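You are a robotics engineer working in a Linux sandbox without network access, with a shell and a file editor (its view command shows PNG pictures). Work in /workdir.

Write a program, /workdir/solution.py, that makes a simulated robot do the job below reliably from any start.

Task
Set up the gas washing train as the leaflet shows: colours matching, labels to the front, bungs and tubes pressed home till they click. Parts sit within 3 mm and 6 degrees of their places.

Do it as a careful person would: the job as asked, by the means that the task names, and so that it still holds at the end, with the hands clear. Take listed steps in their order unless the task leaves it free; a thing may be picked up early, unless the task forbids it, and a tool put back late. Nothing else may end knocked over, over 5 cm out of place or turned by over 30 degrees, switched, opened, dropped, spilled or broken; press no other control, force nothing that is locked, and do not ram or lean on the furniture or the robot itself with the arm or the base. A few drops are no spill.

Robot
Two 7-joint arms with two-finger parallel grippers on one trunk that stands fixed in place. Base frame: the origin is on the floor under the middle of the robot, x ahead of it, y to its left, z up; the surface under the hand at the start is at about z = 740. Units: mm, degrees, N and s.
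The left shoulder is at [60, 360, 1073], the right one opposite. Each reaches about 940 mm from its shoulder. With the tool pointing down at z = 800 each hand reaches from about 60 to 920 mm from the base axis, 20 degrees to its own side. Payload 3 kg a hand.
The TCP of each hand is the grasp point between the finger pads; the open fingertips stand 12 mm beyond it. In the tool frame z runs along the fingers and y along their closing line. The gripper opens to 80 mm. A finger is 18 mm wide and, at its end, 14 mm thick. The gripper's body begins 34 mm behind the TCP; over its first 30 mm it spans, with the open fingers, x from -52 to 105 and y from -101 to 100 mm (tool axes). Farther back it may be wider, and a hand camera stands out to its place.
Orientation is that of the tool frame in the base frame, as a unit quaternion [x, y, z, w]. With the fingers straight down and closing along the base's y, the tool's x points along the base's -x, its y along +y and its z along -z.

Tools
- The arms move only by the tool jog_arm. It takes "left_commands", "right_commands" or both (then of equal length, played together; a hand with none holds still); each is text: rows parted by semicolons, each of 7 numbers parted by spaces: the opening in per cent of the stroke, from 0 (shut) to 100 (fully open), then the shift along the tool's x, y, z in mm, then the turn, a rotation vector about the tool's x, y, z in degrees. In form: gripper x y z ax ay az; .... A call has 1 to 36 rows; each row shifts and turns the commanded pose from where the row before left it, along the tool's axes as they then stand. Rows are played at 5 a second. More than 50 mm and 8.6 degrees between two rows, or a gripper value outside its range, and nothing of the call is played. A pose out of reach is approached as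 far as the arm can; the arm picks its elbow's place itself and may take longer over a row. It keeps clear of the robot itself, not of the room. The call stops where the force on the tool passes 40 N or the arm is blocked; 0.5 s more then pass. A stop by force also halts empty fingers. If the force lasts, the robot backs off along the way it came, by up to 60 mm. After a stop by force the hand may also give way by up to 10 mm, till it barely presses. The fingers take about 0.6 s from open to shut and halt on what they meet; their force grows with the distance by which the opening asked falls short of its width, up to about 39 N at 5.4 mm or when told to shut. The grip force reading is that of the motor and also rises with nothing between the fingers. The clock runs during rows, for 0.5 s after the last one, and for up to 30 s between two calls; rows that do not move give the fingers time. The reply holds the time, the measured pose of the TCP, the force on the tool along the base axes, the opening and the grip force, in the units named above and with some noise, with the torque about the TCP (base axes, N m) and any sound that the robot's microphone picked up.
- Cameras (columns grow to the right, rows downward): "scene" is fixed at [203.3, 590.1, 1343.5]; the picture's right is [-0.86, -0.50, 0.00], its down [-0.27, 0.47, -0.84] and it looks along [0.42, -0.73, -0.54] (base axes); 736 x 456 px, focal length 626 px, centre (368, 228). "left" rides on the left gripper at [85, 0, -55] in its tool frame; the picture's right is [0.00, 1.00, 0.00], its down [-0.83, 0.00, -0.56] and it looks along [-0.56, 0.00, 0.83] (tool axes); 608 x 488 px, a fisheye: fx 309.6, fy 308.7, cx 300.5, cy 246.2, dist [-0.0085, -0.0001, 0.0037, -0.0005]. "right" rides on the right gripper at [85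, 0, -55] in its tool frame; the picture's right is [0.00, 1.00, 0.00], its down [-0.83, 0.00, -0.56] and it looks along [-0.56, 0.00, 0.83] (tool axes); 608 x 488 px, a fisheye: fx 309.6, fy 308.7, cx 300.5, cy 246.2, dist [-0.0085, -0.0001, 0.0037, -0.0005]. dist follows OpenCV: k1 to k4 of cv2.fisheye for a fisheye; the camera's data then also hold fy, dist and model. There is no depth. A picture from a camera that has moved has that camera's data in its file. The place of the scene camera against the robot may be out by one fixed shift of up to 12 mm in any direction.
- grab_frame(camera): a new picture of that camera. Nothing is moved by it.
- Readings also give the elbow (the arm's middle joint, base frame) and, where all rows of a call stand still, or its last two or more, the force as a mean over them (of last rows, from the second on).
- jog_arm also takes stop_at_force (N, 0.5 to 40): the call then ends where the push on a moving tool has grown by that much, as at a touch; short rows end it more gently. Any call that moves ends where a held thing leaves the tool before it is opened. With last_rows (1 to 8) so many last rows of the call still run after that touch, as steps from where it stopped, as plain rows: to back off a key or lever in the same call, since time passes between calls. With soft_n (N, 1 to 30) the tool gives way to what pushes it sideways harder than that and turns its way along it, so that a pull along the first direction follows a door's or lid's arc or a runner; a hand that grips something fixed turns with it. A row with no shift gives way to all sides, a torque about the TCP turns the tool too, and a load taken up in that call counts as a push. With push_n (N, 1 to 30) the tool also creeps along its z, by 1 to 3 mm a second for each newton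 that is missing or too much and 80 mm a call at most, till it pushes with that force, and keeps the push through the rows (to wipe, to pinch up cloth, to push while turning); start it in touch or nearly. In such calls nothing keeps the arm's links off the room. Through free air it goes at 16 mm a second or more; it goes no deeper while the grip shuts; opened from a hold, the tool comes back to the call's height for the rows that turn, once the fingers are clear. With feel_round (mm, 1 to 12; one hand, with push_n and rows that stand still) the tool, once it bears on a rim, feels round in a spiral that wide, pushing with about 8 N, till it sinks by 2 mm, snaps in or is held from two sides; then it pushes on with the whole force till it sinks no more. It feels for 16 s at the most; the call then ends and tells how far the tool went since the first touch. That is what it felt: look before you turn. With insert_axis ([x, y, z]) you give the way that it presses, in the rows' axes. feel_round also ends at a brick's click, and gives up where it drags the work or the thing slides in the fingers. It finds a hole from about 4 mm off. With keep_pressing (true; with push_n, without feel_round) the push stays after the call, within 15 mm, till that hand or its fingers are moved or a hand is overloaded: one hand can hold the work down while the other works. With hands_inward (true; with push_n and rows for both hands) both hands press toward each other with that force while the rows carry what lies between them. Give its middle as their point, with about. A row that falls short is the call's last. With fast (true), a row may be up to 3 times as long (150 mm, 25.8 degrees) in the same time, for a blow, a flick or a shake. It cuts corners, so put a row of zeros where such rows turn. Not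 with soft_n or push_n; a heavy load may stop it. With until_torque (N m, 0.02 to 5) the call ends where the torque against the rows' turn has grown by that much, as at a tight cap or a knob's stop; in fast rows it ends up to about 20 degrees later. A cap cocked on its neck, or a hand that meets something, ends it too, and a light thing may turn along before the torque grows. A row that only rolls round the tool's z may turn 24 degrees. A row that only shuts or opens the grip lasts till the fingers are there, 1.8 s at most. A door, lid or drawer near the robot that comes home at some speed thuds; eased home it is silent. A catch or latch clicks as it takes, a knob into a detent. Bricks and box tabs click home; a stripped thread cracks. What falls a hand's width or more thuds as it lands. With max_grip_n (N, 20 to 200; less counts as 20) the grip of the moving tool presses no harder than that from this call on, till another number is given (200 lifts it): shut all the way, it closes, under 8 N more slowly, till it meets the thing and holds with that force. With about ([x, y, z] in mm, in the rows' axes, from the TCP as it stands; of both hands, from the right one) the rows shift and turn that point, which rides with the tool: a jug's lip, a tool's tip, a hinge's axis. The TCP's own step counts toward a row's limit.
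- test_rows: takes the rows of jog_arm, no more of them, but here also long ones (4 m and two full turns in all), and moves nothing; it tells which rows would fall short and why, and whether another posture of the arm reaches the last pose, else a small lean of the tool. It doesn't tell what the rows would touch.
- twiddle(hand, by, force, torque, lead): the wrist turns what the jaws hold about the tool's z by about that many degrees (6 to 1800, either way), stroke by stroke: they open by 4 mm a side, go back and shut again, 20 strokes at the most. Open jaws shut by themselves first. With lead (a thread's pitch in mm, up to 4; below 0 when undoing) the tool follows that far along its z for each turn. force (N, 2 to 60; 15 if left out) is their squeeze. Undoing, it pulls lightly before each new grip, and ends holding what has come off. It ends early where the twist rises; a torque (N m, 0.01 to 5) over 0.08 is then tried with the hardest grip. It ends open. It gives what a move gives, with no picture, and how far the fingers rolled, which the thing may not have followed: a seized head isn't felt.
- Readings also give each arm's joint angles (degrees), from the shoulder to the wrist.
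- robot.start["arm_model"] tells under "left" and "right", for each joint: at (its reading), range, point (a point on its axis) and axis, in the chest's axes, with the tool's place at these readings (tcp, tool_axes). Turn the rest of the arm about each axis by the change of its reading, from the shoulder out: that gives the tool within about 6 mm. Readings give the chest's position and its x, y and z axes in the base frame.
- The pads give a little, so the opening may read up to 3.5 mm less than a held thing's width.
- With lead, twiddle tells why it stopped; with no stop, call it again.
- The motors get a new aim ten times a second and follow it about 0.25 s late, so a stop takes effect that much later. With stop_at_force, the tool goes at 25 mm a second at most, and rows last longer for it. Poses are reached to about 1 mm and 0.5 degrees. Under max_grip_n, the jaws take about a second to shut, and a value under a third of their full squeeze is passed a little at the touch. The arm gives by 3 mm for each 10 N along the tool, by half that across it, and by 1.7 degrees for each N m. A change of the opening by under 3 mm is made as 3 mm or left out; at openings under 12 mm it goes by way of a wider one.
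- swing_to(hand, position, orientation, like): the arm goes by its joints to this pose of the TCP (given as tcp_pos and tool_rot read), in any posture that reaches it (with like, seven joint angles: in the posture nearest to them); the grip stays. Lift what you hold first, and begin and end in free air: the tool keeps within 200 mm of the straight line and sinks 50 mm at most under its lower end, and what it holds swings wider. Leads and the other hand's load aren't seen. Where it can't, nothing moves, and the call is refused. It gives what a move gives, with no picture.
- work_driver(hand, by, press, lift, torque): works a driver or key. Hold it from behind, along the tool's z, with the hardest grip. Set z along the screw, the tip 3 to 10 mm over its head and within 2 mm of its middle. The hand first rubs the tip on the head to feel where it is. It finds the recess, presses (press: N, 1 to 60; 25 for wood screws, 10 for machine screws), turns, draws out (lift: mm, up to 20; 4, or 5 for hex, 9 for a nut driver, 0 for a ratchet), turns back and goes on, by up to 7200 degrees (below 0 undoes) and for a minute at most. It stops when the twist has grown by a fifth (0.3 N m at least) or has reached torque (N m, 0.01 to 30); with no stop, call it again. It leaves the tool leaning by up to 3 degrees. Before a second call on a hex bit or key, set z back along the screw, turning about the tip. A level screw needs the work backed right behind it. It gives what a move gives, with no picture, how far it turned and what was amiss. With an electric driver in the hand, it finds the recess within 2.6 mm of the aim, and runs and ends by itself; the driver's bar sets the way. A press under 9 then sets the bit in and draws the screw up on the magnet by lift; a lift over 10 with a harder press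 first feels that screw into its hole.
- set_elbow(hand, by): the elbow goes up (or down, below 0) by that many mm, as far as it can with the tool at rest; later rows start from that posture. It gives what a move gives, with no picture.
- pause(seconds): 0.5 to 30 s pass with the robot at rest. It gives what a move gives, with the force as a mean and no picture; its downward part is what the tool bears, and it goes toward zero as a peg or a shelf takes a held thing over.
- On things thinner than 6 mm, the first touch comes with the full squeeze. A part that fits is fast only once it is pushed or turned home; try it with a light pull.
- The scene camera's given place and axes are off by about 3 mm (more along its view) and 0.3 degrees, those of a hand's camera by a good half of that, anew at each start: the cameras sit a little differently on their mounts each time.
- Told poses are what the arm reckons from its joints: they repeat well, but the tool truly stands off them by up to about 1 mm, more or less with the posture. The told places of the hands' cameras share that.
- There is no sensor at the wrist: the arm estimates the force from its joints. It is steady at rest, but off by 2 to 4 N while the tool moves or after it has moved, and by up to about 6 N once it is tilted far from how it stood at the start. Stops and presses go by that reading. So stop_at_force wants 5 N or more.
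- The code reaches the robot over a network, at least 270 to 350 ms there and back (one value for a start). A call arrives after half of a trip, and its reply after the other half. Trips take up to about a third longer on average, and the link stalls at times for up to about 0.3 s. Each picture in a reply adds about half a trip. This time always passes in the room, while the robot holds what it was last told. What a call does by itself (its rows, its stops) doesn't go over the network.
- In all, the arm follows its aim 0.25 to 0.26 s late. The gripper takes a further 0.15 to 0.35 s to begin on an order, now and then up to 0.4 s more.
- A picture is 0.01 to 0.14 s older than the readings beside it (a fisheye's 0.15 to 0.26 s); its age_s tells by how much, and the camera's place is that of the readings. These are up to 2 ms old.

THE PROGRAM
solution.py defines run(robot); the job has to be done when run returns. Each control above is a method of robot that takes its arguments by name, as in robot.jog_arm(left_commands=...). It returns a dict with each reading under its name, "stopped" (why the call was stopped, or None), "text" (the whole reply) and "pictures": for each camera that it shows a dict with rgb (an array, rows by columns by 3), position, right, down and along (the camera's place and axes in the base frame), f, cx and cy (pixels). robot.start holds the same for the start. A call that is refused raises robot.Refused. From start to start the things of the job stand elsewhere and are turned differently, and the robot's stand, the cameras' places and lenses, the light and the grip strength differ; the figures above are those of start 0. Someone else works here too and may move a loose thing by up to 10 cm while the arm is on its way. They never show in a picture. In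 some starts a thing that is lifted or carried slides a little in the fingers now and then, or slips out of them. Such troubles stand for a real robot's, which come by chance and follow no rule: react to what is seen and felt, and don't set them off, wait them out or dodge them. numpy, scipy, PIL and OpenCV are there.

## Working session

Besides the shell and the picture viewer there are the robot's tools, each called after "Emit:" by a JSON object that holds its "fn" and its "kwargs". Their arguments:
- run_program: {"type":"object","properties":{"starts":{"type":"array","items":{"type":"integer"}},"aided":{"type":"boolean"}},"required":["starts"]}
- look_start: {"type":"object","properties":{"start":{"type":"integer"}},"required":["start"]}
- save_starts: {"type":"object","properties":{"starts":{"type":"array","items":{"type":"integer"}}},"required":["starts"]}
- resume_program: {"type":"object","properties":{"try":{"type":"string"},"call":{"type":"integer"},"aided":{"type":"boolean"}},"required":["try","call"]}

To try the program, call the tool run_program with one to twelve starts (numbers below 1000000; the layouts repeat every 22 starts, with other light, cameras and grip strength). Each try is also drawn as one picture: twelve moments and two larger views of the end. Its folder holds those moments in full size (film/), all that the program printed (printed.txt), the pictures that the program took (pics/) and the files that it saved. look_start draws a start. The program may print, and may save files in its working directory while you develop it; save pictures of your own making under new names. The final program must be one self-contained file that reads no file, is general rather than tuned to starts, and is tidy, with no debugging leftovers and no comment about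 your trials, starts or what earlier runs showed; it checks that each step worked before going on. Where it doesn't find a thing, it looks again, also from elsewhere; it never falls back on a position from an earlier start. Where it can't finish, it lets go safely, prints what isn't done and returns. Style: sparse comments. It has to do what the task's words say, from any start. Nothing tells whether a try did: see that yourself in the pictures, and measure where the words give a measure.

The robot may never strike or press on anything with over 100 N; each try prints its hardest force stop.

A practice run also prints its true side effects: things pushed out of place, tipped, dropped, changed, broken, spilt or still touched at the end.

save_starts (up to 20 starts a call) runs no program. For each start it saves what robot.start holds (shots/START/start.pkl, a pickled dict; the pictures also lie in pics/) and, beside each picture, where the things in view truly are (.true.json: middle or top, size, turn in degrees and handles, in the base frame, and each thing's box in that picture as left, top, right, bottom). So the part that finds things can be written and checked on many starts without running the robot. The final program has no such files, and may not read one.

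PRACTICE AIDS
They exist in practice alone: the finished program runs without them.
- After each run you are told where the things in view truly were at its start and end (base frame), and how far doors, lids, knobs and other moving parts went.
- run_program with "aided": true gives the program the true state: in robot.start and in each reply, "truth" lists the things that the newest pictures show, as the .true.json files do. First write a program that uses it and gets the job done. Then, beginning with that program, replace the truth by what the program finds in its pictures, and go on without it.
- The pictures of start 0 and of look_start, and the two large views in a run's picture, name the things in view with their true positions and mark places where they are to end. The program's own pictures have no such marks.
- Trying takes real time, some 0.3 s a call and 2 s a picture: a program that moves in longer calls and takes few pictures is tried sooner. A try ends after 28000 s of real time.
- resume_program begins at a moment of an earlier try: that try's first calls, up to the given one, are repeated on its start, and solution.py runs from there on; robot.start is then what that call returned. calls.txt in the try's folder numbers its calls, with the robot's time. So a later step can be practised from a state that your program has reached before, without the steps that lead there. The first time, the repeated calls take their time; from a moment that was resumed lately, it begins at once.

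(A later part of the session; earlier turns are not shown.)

Emit:
{"fn": "run_program", "kwargs": {"starts": [21], "aided": true}}

```text
start 21: the program crashed; ended at 123 s after 63 calls; force stops 0; side effects: none; picture: runs/012_start21/film.png
truly, at the start (base frame, mm): generator bottle middle [561.0, 53.0, 782.0], turned 127.0 degrees; wash bottle middle [723.0, 353.0, 782.0], turned 10.0 degrees; trap bottle middle [577.0, 379.0, 782.0], turned 169.0 degrees; red bung middle [708.0, 280.0, 753.0], turned -79.0 degrees; blue bung middle [787.0, -226.0, 753.0], turned 25.0 degrees; yellow bung middle [620.0, -138.0, 753.0], turned 173.0 degrees; blue link tube middle [794.0, 142.0, 805.0], turned -90.0 degrees; yellow link tube middle [794.0, -27.0, 805.0], turned -90.0 degrees; thistle funnel middle [777.0, -315.0, 749.0], turned -61.0 degrees; drying tube middle [794.0, 222.0, 848.0], turned -90.0 degrees; tubing rack middle [794.0, 77.0, 783.0], turned -90.0 degrees; sodium ball middle [649.0, 500.0, 763.0], turned -90.0 degrees
truly, at the end (base frame, mm): generator bottle middle [561.0, 53.0, 782.0], turned 127.0 degrees; wash bottle middle [723.0, 353.0, 782.0], turned 10.0 degrees; trap bottle middle [577.0, 379.0, 782.0], turned 169.0 degrees; red bung middle [708.0, 280.0, 753.0], turned -79.0 degrees; blue bung middle [787.0, -226.0, 753.0], turned 25.0 degrees; yellow bung middle [620.0, -138.0, 753.0], turned 173.0 degrees; blue link tube middle [794.0, 142.0, 805.0], turned -90.0 degrees; yellow link tube middle [794.0, -27.0, 805.0], turned -90.0 degrees; thistle funnel middle [776.0, -314.0, 749.0], turned -61.0 degrees; drying tube middle [794.0, 222.0, 848.0], turned -90.0 degrees; calculator middle [1020.0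, -330.0, 750.0], turned -102.0 degrees; pencil case middle [1005.0, -459.0, 770.0], turned -6.0 degrees; tubing rack middle [794.0, 77.0, 783.0], turned -90.0 degrees; sodium ball middle [649.0, 500.0, 763.0], turned -90.0 degrees
Traceback (most recent call last):
  File "solution.py", line 1125, in run
    job.travel(arm,raised(g,60),None,f); arm.move(g,5,stop_at_force=8); arm.picture(); R.say('skew',sk,'at',arm.pose[:3,3],R.tr(N))
    ~~~~~~~~~~^^^^^^^^^^^^^^^^^^^^^^^^^
  File "solution.py", line 1072, in travel
    raise Trouble("stopped on the way")
<run_path>.Trouble: stopped on the way
```

```bash
cd /workdir && tail -n +34 runs/012_start21/log.txt | cut -c1-210 | grep -v pic
```

```text
34 t59.2 jog_arm right {} p[369.8, -339.5, 1050.8] w80.0 F[0.4, -1.6, 0.8] el[-95.1, -267.0, 1344.8] q[-21, -47, 23, 160, 18, 66, -12]  
35 t72.1 jog_arm right {} p[369.5, -340.0, 1050.6] w0.0 F[-0.2, -0.8, 0.9] el[-95.1, -267.0, 1344.8] q[-21, -47, 23, 160, 18, 66, -12]  
36 t75.8 jog_arm right {} p[478.9, -330.3, 766.3] w0.0 F[1.0, 0.1, 0.5] el[251.2, -403.9, 1334.0] q[-20, 23, 17, 148, -33, 12, 29]  
37 t80.0 jog_arm right {'stop_at_force': 6} p[478.8, -330.5, 752.4] w0.0 F[2.4, -0.8, 1.0] el[263.1, -402.1, 1325.0] q[-17, 25, 14, 147, -36, 10, 30] stopped in row 16 (right hand): the force on the tool change
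38 t81.5 jog_arm right {} p[478.8, -330.5, 752.4] w0.0 F[2.4, -0.6, 1.0] el[263.1, -402.1, 1325.0] q[-17, 25, 14, 147, -36, 10, 30]  
# touch [478.8, -330.5, 752.4] [2.4, -0.6, 1.0]
39 t82.9 jog_arm right {} p[480.1, -329.6, 849.8] w0.0 F[-0.4, -2.5, -0.2] el[172.1, -375.9, 1379.9] q[-33, 6, 35, 152, -10, 23, 11]  
40 t85.0 jog_arm right {} p[480.4, -329.4, 849.8] w52.6 F[-0.4, -2.3, -0.1] el[171.9, -376.0, 1378.9] q[-33, 6, 35, 152, -10, 23, 11]  
41 t88.5 jog_arm right {} p[811.4, -355.2, 859.0] w52.6 F[1.6, -0.3, 0.4] el[357.8, -407.9, 1198.1] q[-15, 54, 23, 71, -22, 59, 10]  
43 t91.5 jog_arm right {} p[811.3, -276.0, 858.9] w52.6 F[-0.2, 0.7, -0.4] el[363.9, -378.0, 1192.2] q[-10, 55, 25, 70, -23, 60, 17]  
# seen [776.8, -315.6, 748.2] -168.8 87.1 thistle funnel [777.0, -315.0, 749.0] yaw-61.0 tilt85
45 t95.6 jog_arm right {} p[716.6, -327.1, 815.3] w52.6 F[1.5, -0.5, 0.2] el[323.9, -423.9, 1254.1] q[-22, 43, 27, 101, -27, 43, 8]  
46 t98.9 jog_arm right {'stop_at_force': 8} p[716.5, -327.3, 755.2] w52.6 F[1.7, 0.2, 0.2] el[344.9, -422.8, 1220.1] q[-19, 50, 23, 98, -29, 38, 9]  
# skew 0 at [716.5, -327.3, 755.2] thistle funnel [777.0, -315.0, 749.0] yaw-61.0 tilt85
48 t101.3 jog_arm right {} p[716.4, -327.2, 754.7] w28.6 F[1.4, 0.0, -0.1] el[344.9, -422.8, 1220.1] q[-19, 50, 23, 98, -29, 38, 9]  
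49 t102.8 jog_arm right {} p[716.4, -327.2, 754.7] w28.6 F[1.5, 0.0, -0.1] el[344.9, -422.8, 1220.1] q[-19, 50, 23, 98, -29, 38, 9]  
# closed 28.6 [1.5, 0.0, -0.1] thistle funnel [777.0, -315.0, 749.0] yaw-62.0 tilt85
51 t105.0 jog_arm right {} p[716.5, -327.3, 779.8] w28.6 F[0.4, -0.7, -1.0] el[336.0, -423.0, 1235.1] q[-20, 47, 24, 100, -28, 40, 9]  
52 t106.8 jog_arm right {} p[716.6, -327.4, 779.7] w28.6 F[0.4, -0.7, -1.0] el[336.9, -423.0, 1235.2] q[-20, 47, 24, 100, -28, 40, 9]  
# lifted 28.6 thistle funnel [777.0, -315.0, 774.0] yaw-62.0 tilt85
54 t109.2 jog_arm right {'stop_at_force': 8} p[716.1, -326.9, 755.0] w28.6 F[-0.1, -2.3, 0.5] el[344.9, -422.1, 1219.9] q[-19, 50, 23, 98, -29, 38, 9]  
55 t111.1 jog_arm right {} p[716.0, -327.1, 755.0] w52.6 F[-0.1, -2.3, 0.6] el[344.9, -422.1, 1219.9] q[-19, 50, 23, 98, -29, 38, 9]  
# down thistle funnel [776.0, -314.0, 749.0] yaw-61.0 tilt85
57 t113.0 jog_arm right {} p[716.5, -327.0, 824.7] w52.6 F[0.8, -1.2, -0.5] el[320.0, -420.1, 1261.0] q[-21, 41, 26, 101, -25, 43, 7]  
58 t114.4 jog_arm right {} p[716.5, -327.1, 824.8] w52.6 F[0.7, -1.2, 0.2] el[320.0, -420.1, 1261.0] q[-21, 42, 26, 101, -25, 43, 7]  
59 t116.6 jog_arm right {} p[811.7, -355.4, 858.4] w52.6 F[-0.5, -1.1, -0.4] el[358.0, -409.0, 1198.0] q[-16, 54, 24, 72, -22, 59, 11]  
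61 t119.0 jog_arm right {} p[811.8, -275.4, 858.2] w52.6 F[-0.2, -0.2, 0.7] el[363.0, -375.1, 1193.0] q[-9, 55, 23, 70, -22, 60, 16]  
# seen [776.5, -315.2, 748.6] -169.0 87.1 thistle funnel [776.0, -314.0, 749.0] yaw-61.0 tilt85
63 t122.7 jog_arm right {} p[734.4, -314.3, 857.8] w52.6 F[1.1, -0.9, -0.6] el[320.1, -432.0, 1256.9] q[-25, 43, 34, 96, -30, 50, -28] stopped in row 8 (right hand): the arm was blocked (forearm on something ou
```

```bash
cd /workdir && tail -1 runs/012_start21/log.txt | cut -c130-500; head -33 runs/012_start21/log.txt | grep -v pic | sed -e 's/ w.* el/ el/' -e 's/jog_arm//' | cut -c1-130
```

```text
 -28] stopped in row 8 (right hand): the arm was blocked (forearm on something outside); the commanded pose is now the measured one 
1 t1.8  left {} p[370.3, 339.5, 1049.7] el[-97.0, 372.1, 1359.2] q[4, -43, 0, 161, 0, 62, 4]  
2 t4.6  right {} p[369.8, -339.6, 1050.0] el[-96.0, -370.1, 1359.9] q[4, -43, 0, 161, 0, 63, 4]  
3 t6.2  left {} p[479.7, 329.6, 990.3] el[57.0, 360.0, 1400.0] q[4, -15, 0, 148, 0, 47, 4]  
5 t8.8  left {} p[479.0, 89.5, 990.0] el[116.8, 319.0, 1392.1] q[16, -2, 17, 134, 1, 48, 32]  
7 t11.2  left {} p[660.0, 69.2, 990.3] el[257.0, 289.0, 1324.0] q[15, 26, 13, 96, -6, 59, 30]  
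9 t13.8  left {} p[660.5, 330.5, 990.3] el[216.0, 358.9, 1359.9] q[-3, 14, 6, 113, -2, 53, 4]  
11 t17.6  left {} p[790.3, 290.0, 990.1] el[322.1, 364.0, 1268.2] q[-6, 39, 16, 75, -11, 68, -69]  
13 t20.4  left {} p[780.1, 109.9, 989.8] el[341.8, 302.9, 1228.1] q[5, 48, 25, 61, -19, 74, -103]  
15 t23.2  left {} p[599.7, 329.3, 990.0] el[165.1, 364.8, 1382.0] q[-22, 5, 26, 126, -2, 49, -120]  
17 t27.8  left {} p[500.4, 329.8, 1029.4] el[54.1, 309.0, 1396.1] q[-27, -18, 31, 142, 11, 54, -4]  
18 t29.3  left {} p[370.7, 339.7, 1048.7] el[-96.1, 269.8, 1345.0] q[-20, -47, 23, 160, 18, 65, -12]  
19 t31.7  right {} p[479.0, -330.8, 990.7] el[54.9, -359.9, 1400.0] q[4, -16, 0, 148, 0, 47, 4]  
21 t35.1  right {} p[480.8, -91.4, 989.9] el[117.0, -319.0, 1391.9] q[15, -2, 17, 134, 1, 48, 32]  
23 t38.3  right {} p[659.9, -68.5, 990.0] el[257.0, -289.9, 1324.1] q[14, 26, 14, 96, -7, 59, 30]  
25 t41.7  right {} p[660.0, -328.6, 990.2] el[215.9, -359.0, 1360.0] q[-3, 14, 6, 113, -2, 53, 4]  
27 t45.5  right {} p[789.9, -289.8, 989.0] el[321.9, -365.1, 1267.9] q[-6, 39, 16, 75, -11, 67, -69]  
29 t49.2  right {} p[780.3, -110.6, 989.2] el[340.9, -305.0, 1229.0] q[4, 48, 25, 62, -19, 73, -103]  
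31 t52.8  right {} p[600.8, -329.3, 990.6] el[166.9, -364.9, 1381.0] q[-23, 5, 26, 126, -3, 50, -120]  
33 t57.5  right {} p[499.6, -329.4, 1030.8] el[52.1, -308.0, 1394.9] q[-28, -18, 31, 142, 11, 54, -4]  
```

View /workdir/runs/012_start21/film.png

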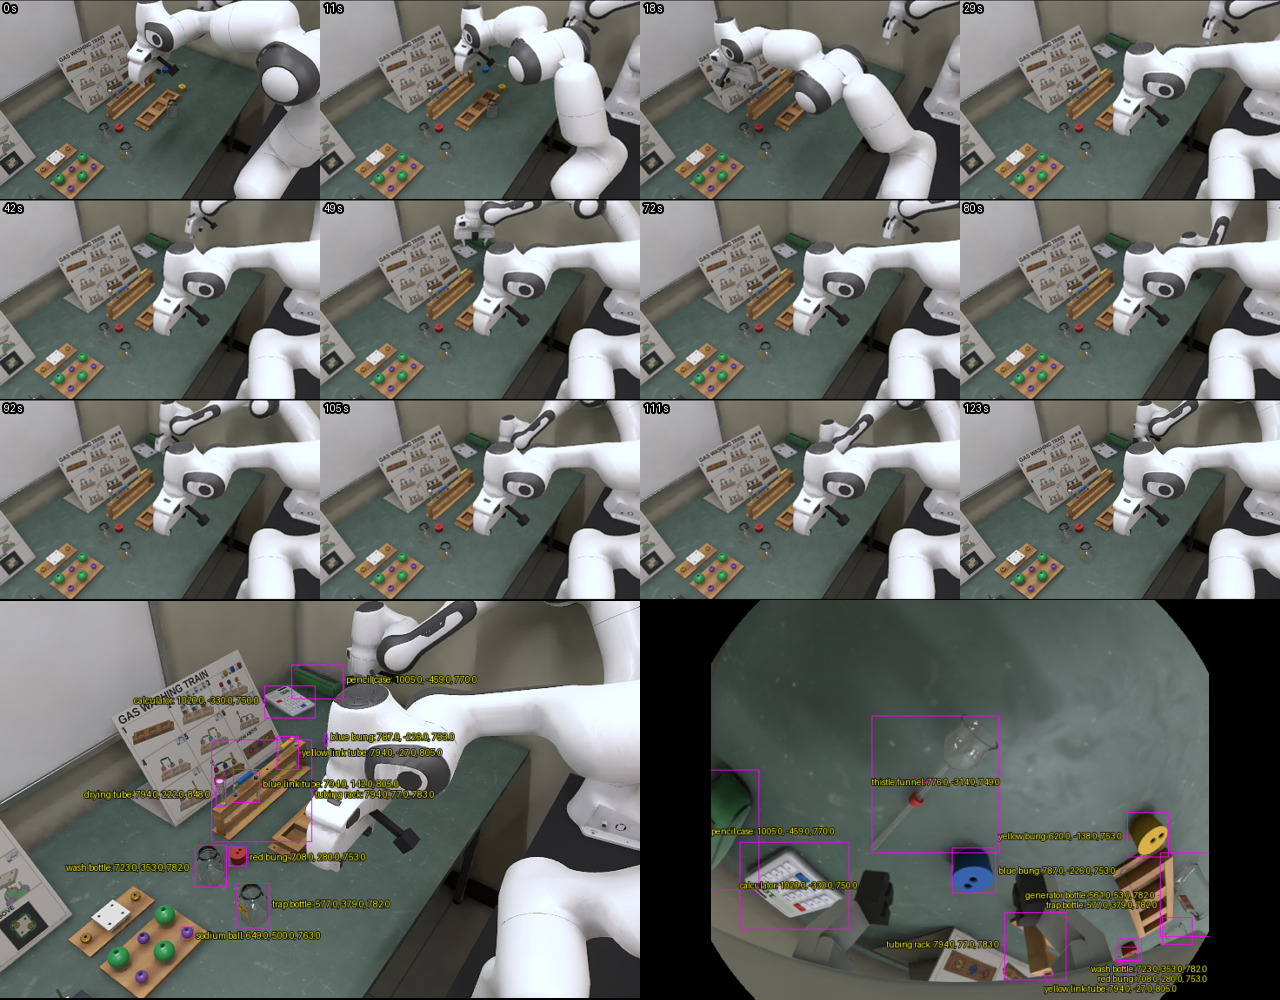

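```bash
cd /workdir && wc -l src/*.py && cat src/a_base.py src/b_camera.py
```

```text
   91 src/a_base.py
  229 src/b_camera.py
  172 src/c_arm.py
  133 src/d_find.py
  243 src/e_parts.py
  150 src/f_plan.py
   54 src/g_job.py
 1072 total
"""Sets up the gas washing train: bottles, bungs, link tubes, thistle funnel, drying tube."""
import itertools

import cv2
import numpy as np
from scipy import ndimage
from scipy.optimize import least_squares, linear_sum_assignment
from scipy.spatial.transform import Rotation

HANDS = ("left", "right")
COLOURS = ("red", "blue", "yellow")
TABLE = 740.0
X, Y, Z = np.eye(3)


def unit(v):
    return v / np.maximum(np.linalg.norm(v, axis=-1, keepdims=True), 1e-9)


def wrap(angle, period=360.0):
    return (angle + period / 2) % period - period / 2


def heading(angle):
    return np.array([np.cos(np.radians(angle)), np.sin(np.radians(angle)), 0.0])


def bearing(v):
    return float(np.degrees(np.arctan2(v[1], v[0])))


def turn(axis, angle):
    return Rotation.from_rotvec(np.radians(angle) * np.asarray(axis, float)).as_matrix()


def rotvec(matrix):
    return np.degrees(Rotation.from_matrix(matrix).as_rotvec())


def frame(position=(0, 0, 0), rotation=np.eye(3)):
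    pose = np.eye(4)
    pose[:3, :3], pose[:3, 3] = rotation, position
    return pose


def upright(x, y, z, yaw):
    return frame((x, y, z), turn(Z, yaw))


def inverse(pose):
    return frame(-pose[:3, :3].T @ pose[:3, 3], pose[:3, :3].T)


def apply(pose, points):
    return np.asarray(points, float) @ pose[:3, :3].T + pose[:3, 3]


def shifted(pose, offset):
    return frame(pose[:3, 3] + offset, pose[:3, :3])


def nudged(pose, x):
    """The pose moved by x[:3] and turned by the rotation vector x[3:], in its own axes."""
    return pose @ frame(x[:3], Rotation.from_rotvec(np.radians(x[3:6])).as_matrix())


def gap(a, b):
    """Distance and angle between two poses."""
    return np.linalg.norm(a[:3, 3] - b[:3, 3]), np.linalg.norm(rotvec(a[:3, :3].T @ b[:3, :3]))


def lean(pose):
    return float(np.degrees(np.arccos(np.clip(pose[2, 2], -1, 1))))


def plate(points, half_x, half_y, corner=0.0):
    """Signed distance in the plane from a rectangle with round corners."""
    x, y = np.abs(points[..., 0]) - half_x + corner, np.abs(points[..., 1]) - half_y + corner
    return np.hypot(np.maximum(x, 0), np.maximum(y, 0)) + np.minimum(np.maximum(x, y), 0) - corner


def solid(centre, half, corner=0.0, rotation=np.eye(3)):
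    """A box whose upright edges are rounded: a cylinder, if they are rounded all the way."""
    return frame(centre, rotation), np.array(half, float), corner


def distance(shape, points):
    pose, half, corner = shape
    local = (points - pose[:3, 3]) @ pose[:3, :3]
    flat, high = plate(local, half[0], half[1], corner), np.abs(local[..., 2]) - half[2]
    return np.hypot(np.maximum(flat, 0), np.maximum(high, 0)) + np.minimum(np.maximum(flat, high), 0)


# ---------------------------------------------------------------- pictures

DOWN = np.diag([-1.0, 1.0, -1.0])
MOUNT = frame((85, 0, -55), turn(Y, -34.18) @ np.array([Y, -X, Z]).T)
STRENGTHS = {"redness": (1, -1, 0), "blueness": (-1, 0, 1), "yellowness": (0.5, 0.5, -1), "warmth": (1, 0, -1)}
TINTS = {"red tint": (1, 0.4), "blue tint": (-0.5, 0.5), "yellow tint": (0, -1), "white tint": (-0.5, 0.5)}
TABLE_RGB = np.array([94.0, 111.0, 106.0])


def told_pose(picture):
    u, _, vt = np.linalg.svd(np.array([picture["right"], picture["down"], picture["along"]], float).T)
    return frame(picture["position"], u @ vt)


def sample(image, pixels):
    flat = np.asarray(pixels, np.float32).reshape(-1, 2)
    flat = np.pad(flat, ((0, -len(flat) % 256), (0, 0))).reshape(-1, 256, 2)
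    values = cv2.remap(image, flat, None, cv2.INTER_LINEAR, borderMode=cv2.BORDER_REPLICATE)
    values = values.reshape((-1,) + image.shape[2:])[:int(np.prod(pixels.shape[:-1]))]
    return values.reshape(pixels.shape[:-1] + image.shape[2:])


def white_balance(pictures):
    """Gains that give the bench, which fills most of these pictures, its usual tint."""
    bench = np.median(np.concatenate([p["rgb"][30:330, 120:480].reshape(-1, 3) for p in pictures]), 0)
    return TABLE_RGB / bench


class View:
    """A hand camera's picture with the camera's pose."""

    def __init__(self, picture, pose, opening=80.0, balance=np.ones(3), hand=None):
        self.rgb = (picture["rgb"] * balance).astype(np.float32)
        self.pose, self.eye, self.opening, self.hand = pose, pose[:3, 3], opening, hand
        self.focal = np.array([picture["f"], picture["fy"]])
        self.centre = np.array([picture["cx"], picture["cy"]]) - 0.5
        self.dist = np.asarray(picture["dist"], float)
        self.free = self.free_mask()
        self.channels = {}

    def stretch(self, angle):
        k, a = self.dist, angle * angle
        return 1 + a * (k[0] + a * (k[1] + a * (k[2] + a * k[3])))

    def pixels(self, d):
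        r = np.hypot(d[..., 0], d[..., 1]) + 1e-9
        angle = np.minimum(np.arctan2(r, d[..., 2]), 1.6)
        return self.centre + self.focal * d[..., :2] * (angle * self.stretch(angle) / r)[..., None]

    def project(self, points):
        return self.pixels((np.asarray(points, float) - self.eye) @ self.pose[:3, :3])

    def rays(self, pixels):
        xy = (np.asarray(pixels, float) - self.centre) / self.focal
        r = np.linalg.norm(xy, axis=-1, keepdims=True) + 1e-9
        angle = r / self.stretch(r / self.stretch(r))
        return np.concatenate([xy / r * np.sin(angle), np.cos(angle)], -1) @ self.pose[:3, :3].T

    def on_level(self, pixels, z):
        d = self.rays(pixels)
        return self.eye + d * ((z - self.eye[2]) / np.minimum(d[..., 2], -1e-3))[..., None]

    def free_mask(self):
        """The pixels that show the room and not the gripper or the lens's dark corners."""
        h, w = self.rgb.shape[:2]
        mask = np.zeros((h, w), np.uint8)
        cv2.circle(mask, tuple(int(c) for c in self.centre), 318, 1, -1)
        to_camera = inverse(MOUNT)
        edge = [(19, y, -31) for y in np.linspace(-130, 130, 15)]
        body = np.vstack([self.pixels(apply(to_camera, edge)), [(w, h), (0, h)]])
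        cv2.fillPoly(mask, [body.astype(np.int32)], 0)
        for side in (-1, 1):
            for rings in (((-4.5, 15.5, 12.5), (-4.5, 16, -7)), ((7, 16, -5), (14, 29, -24), (5, 29, -36))):
                corners = [(x, side * (self.opening / 2 + y), z)
                           for *ys, z in rings for y in ys for x in (-11.5, 11.5)]
                hull = cv2.convexHull(self.pixels(apply(to_camera, corners)).astype(np.int32))
                cv2.fillConvexPoly(mask, hull, 0)
        mask[[0, 1, -2, -1]] = 0
        mask[:, [0, 1, -2, -1]] = 0
        return mask.astype(np.float32)

    def shows(self, pixels):
        return sample(self.free, pixels) > 0.99

    def __getitem__(self, name):
        """A channel of the picture: brightness, or how much each pixel has of a colour (0 to 1)."""
        if name not in self.channels:
            self.channels[name] = channel(self.rgb, name).astype(np.float32)
        return self.channels[name]

    def warp(self, name, points):
        """A channel's values at points of the room, and which of these points are in view."""
        pixels = self.project(points)
        return sample(self.rgb if name == "rgb" else self[name], pixels), self.shows(pixels)


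def ramp(value, low, high):
    return np.clip((value - low) / (high - low), 0, 1)


def channel(rgb, name):
    """Brightness, the strength of a colour (for edges), or how surely a pixel is of a colour (0 to 1)."""
    if name == "light":
        return np.log(rgb.mean(2) + 12)
    if name == "pallor":
        return np.log(rgb[..., 2] + 12)
    if name == "dark":
        light = cv2.GaussianBlur(channel(rgb, "light"), (0, 0), 0.7)
        return ramp(cv2.morphologyEx(light, cv2.MORPH_BLACKHAT, np.ones((15, 15))), 0.08, 0.45)
    if name == "glint":
        pallor = cv2.GaussianBlur(channel(rgb, "pallor"), (0, 0), 1.0)
        return ramp(cv2.morphologyEx(pallor, cv2.MORPH_TOPHAT, np.ones((13, 13))), 0.03, 0.2)
    if name in STRENGTHS:
        return rgb @ np.float32(STRENGTHS[name]) / 100
    red, green, blue = np.moveaxis(np.log(cv2.GaussianBlur(rgb, (0, 0), 0.7) + 6), 2, 0)
    r, b = red - green, blue - green
    if name in TINTS:
        return TINTS[name][0] * r + TINTS[name][1] * b
    if name == "red":
        return ramp(r - 0.7 * np.abs(b), 0.05, 0.6)
    if name == "blue":
        return ramp(np.minimum(b, -r), 0.06, 0.42)
    if name == "yellow":
        return ramp(-b - 1.5 * np.abs(r - 0.1), 0.22, 0.65)
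    if name == "wood":
        return ramp(r, 0.0, 0.12) * ramp(-b, 0.05, 0.18) * ramp(-b - 1.5 * r, 0.45, 0.3) * ramp(r + b, 0.3, 0.15)
    if name == "white":
        return ramp(np.hypot(r - 0.02, b + 0.02), 0.24, 0.1)
    if name == "bench":
        return ramp(np.abs(r + 0.2), 0.14, 0.09) * ramp(np.abs(b + 0.03), 0.2, 0.13)
    raise KeyError(name)


def floor_grid(xs, ys, z):
    return np.stack(np.broadcast_arrays(np.asarray(xs)[:, None], np.asarray(ys)[None, :], z), -1)


# ---------------------------------------------------------------- fitting outlines to edges

def segment(a, b, outward, count, trim=0.12):
    """Points along an edge, its direction, and the direction toward the brighter side."""
    a, b = np.asarray(a, float), np.asarray(b, float)
    points = a + np.linspace(trim, 1 - trim, count)[:, None] * (b - a)
    return np.stack([points, np.tile(unit(b - a), (count, 1)), np.tile(outward, (count, 1))])


def circle(centre, radius, sign, count, start=0.0, end=360.0):
    a = np.radians(np.linspace(start, end, count, endpoint=False) + (end - start) / count / 2)
    radial = np.stack([np.cos(a), np.sin(a), 0 * a], 1)
    return np.stack([np.asarray(centre) + radius * radial, np.cross(Z, radial), sign * radial])


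def rod_outline(a, b, radius_a, radius_b, eye, count=6):
    """The silhouette of a round rod as seen from the eye, brighter inside."""
    axis = unit(b - a)
    side = unit(np.cross(axis, eye - a))
    toward = np.cross(side, axis)
    graze = np.arccos(np.clip(radius_a / ((eye - a) @ toward), 0, 0.99))
    lines = [segment(a + radius_a * n, b + radius_b * n, -n, count)
             for n in (np.cos(graze) * toward + k * np.sin(graze) * side for k in (-1, 1))]
    for end, radius, out in ((a, radius_a, -axis), (b, radius_b, axis)):
        sweep = np.linspace(-0.8, 0.8, count)[:, None]
        angle = np.pi - sweep * (np.pi - graze) if (eye - end) @ out > 0 else sweep * graze
        radial = np.cos(angle) * toward + np.sin(angle) * side
        lines.append(np.stack([end + radius * radial, np.cross(axis, radial), -unit(radial + out)]))
    return np.concatenate(lines, 1)


def placed(outline, pose):
    return np.stack([apply(pose, outline[0]), outline[1] @ pose[:3, :3].T, outline[2] @ pose[:3, :3].T])


def find_edges(view, name, outline, reach, floor, masked=True):
    """For each outline point, the strongest rise of a channel across it, within reach pixels."""
    points, tangent, outward = outline
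    at = view.project(points)
    along = unit(view.project(points + 0.2 * tangent) - at)
    normal = np.stack([-along[:, 1], along[:, 0]], 1)
    normal *= np.sign(((view.project(points + 0.2 * outward) - at) * normal).sum(1))[:, None]
    steps = np.arange(-reach - 1, reach + 1.01, 0.5)
    line = at[:, None] + steps[None, :, None] * normal[:, None]
    profile = sum(sample(view[name], line + w * along[:, None]) for w in (-1, 0, 1)) / 3
    slope = 2 * ndimage.gaussian_filter1d(profile, 1.6, axis=1, order=1)
    best = (slope * np.exp(-0.35 * (steps / reach) ** 2))[:, 2:-2].argmax(1) + 2
    low, peak, high = (slope[np.arange(len(at)), best + k] for k in (-1, 0, 1))
    offset = steps[best] + 0.5 * np.clip(0.5 * (low - high) / np.minimum(low - 2 * peak + high, -1e-9), -1, 1)
    seen = (view.shows(at) if masked else np.ones(len(at), bool)) & np.isfinite(floor)
    good = seen & (peak > floor) & (peak >= 0.97 * np.maximum(low, high))
    return at + offset[:, None] * normal, normal, good, seen


def fit_outline(views, outlines, start, spread, reaches=(8, 4, 2)):
    """Adjusts the numbers x till outlines(x, view), a list of (channel, floor, outline), lie on edges.

    Returns x and the share of the points in view that ended on an edge."""
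    x, share = np.array(start, float), 0.0
    for reach in reaches:
        found = [[find_edges(v, name, outline, reach, floor, v.hand is not None)
                  for name, floor, outline in outlines(x, v)] for v in views]

        def misfit(x):
            parts = [((view.project(outline[0][good]) - at[good]) * normal[good]).sum(1)
                     for view, edges in zip(views, found)
                     for (_, _, outline), (at, normal, good, _) in zip(outlines(x, view), edges)]
            return np.concatenate(parts + [0.3 * (x - start) / spread])

        result = least_squares(misfit, x, loss="cauchy", f_scale=max(0.4, reach / 5), max_nfev=12)
        seen = sum(edge[3].sum() for edges in found for edge in edges)
        x, share = result.x, (np.abs(result.fun[:-len(x)]) < 0.9).sum() / max(seen, 12)
    return x, share


def calibrate_mount(pictures, opening):
    """The camera's true place on the gripper, from where the black finger pads lie in its pictures."""
    a, b, c, d, e, f = np.array([(8.8, 9.12, 9.72), (8.8, -0.8, 9.39), (8.8, 9.4, -5.43), (8.8, 8.1, -5.83),
                                 (-8.8, 8.42, -5.44), (-8.8, 0.1, -5.47)]) + opening / 2 * Y
    pad = np.concatenate([segment(a, b, Z, 8, 0.15), segment(a, c, Y, 12, 0.15),
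                          segment(d, e, Y, 12, 0.15), segment(e, f, -X, 6, 0.15)], 1)
    pads = np.concatenate([pad, pad * (1, -1, 1)], 1)

    def mount(x):
        return nudged(MOUNT, (x[0], x[1], x[2], 0, 0, x[3]))

    x, share = fit_outline([View(p, MOUNT) for p in pictures],
                           lambda x, _: [("light", 0.04, placed(pads, MOUNT @ inverse(mount(x))))],
                           np.zeros(4), np.array([5, 5, 5, 0.3]), (14, 8, 4, 2))
    return mount(x) if share > 0.6 else MOUNT
```

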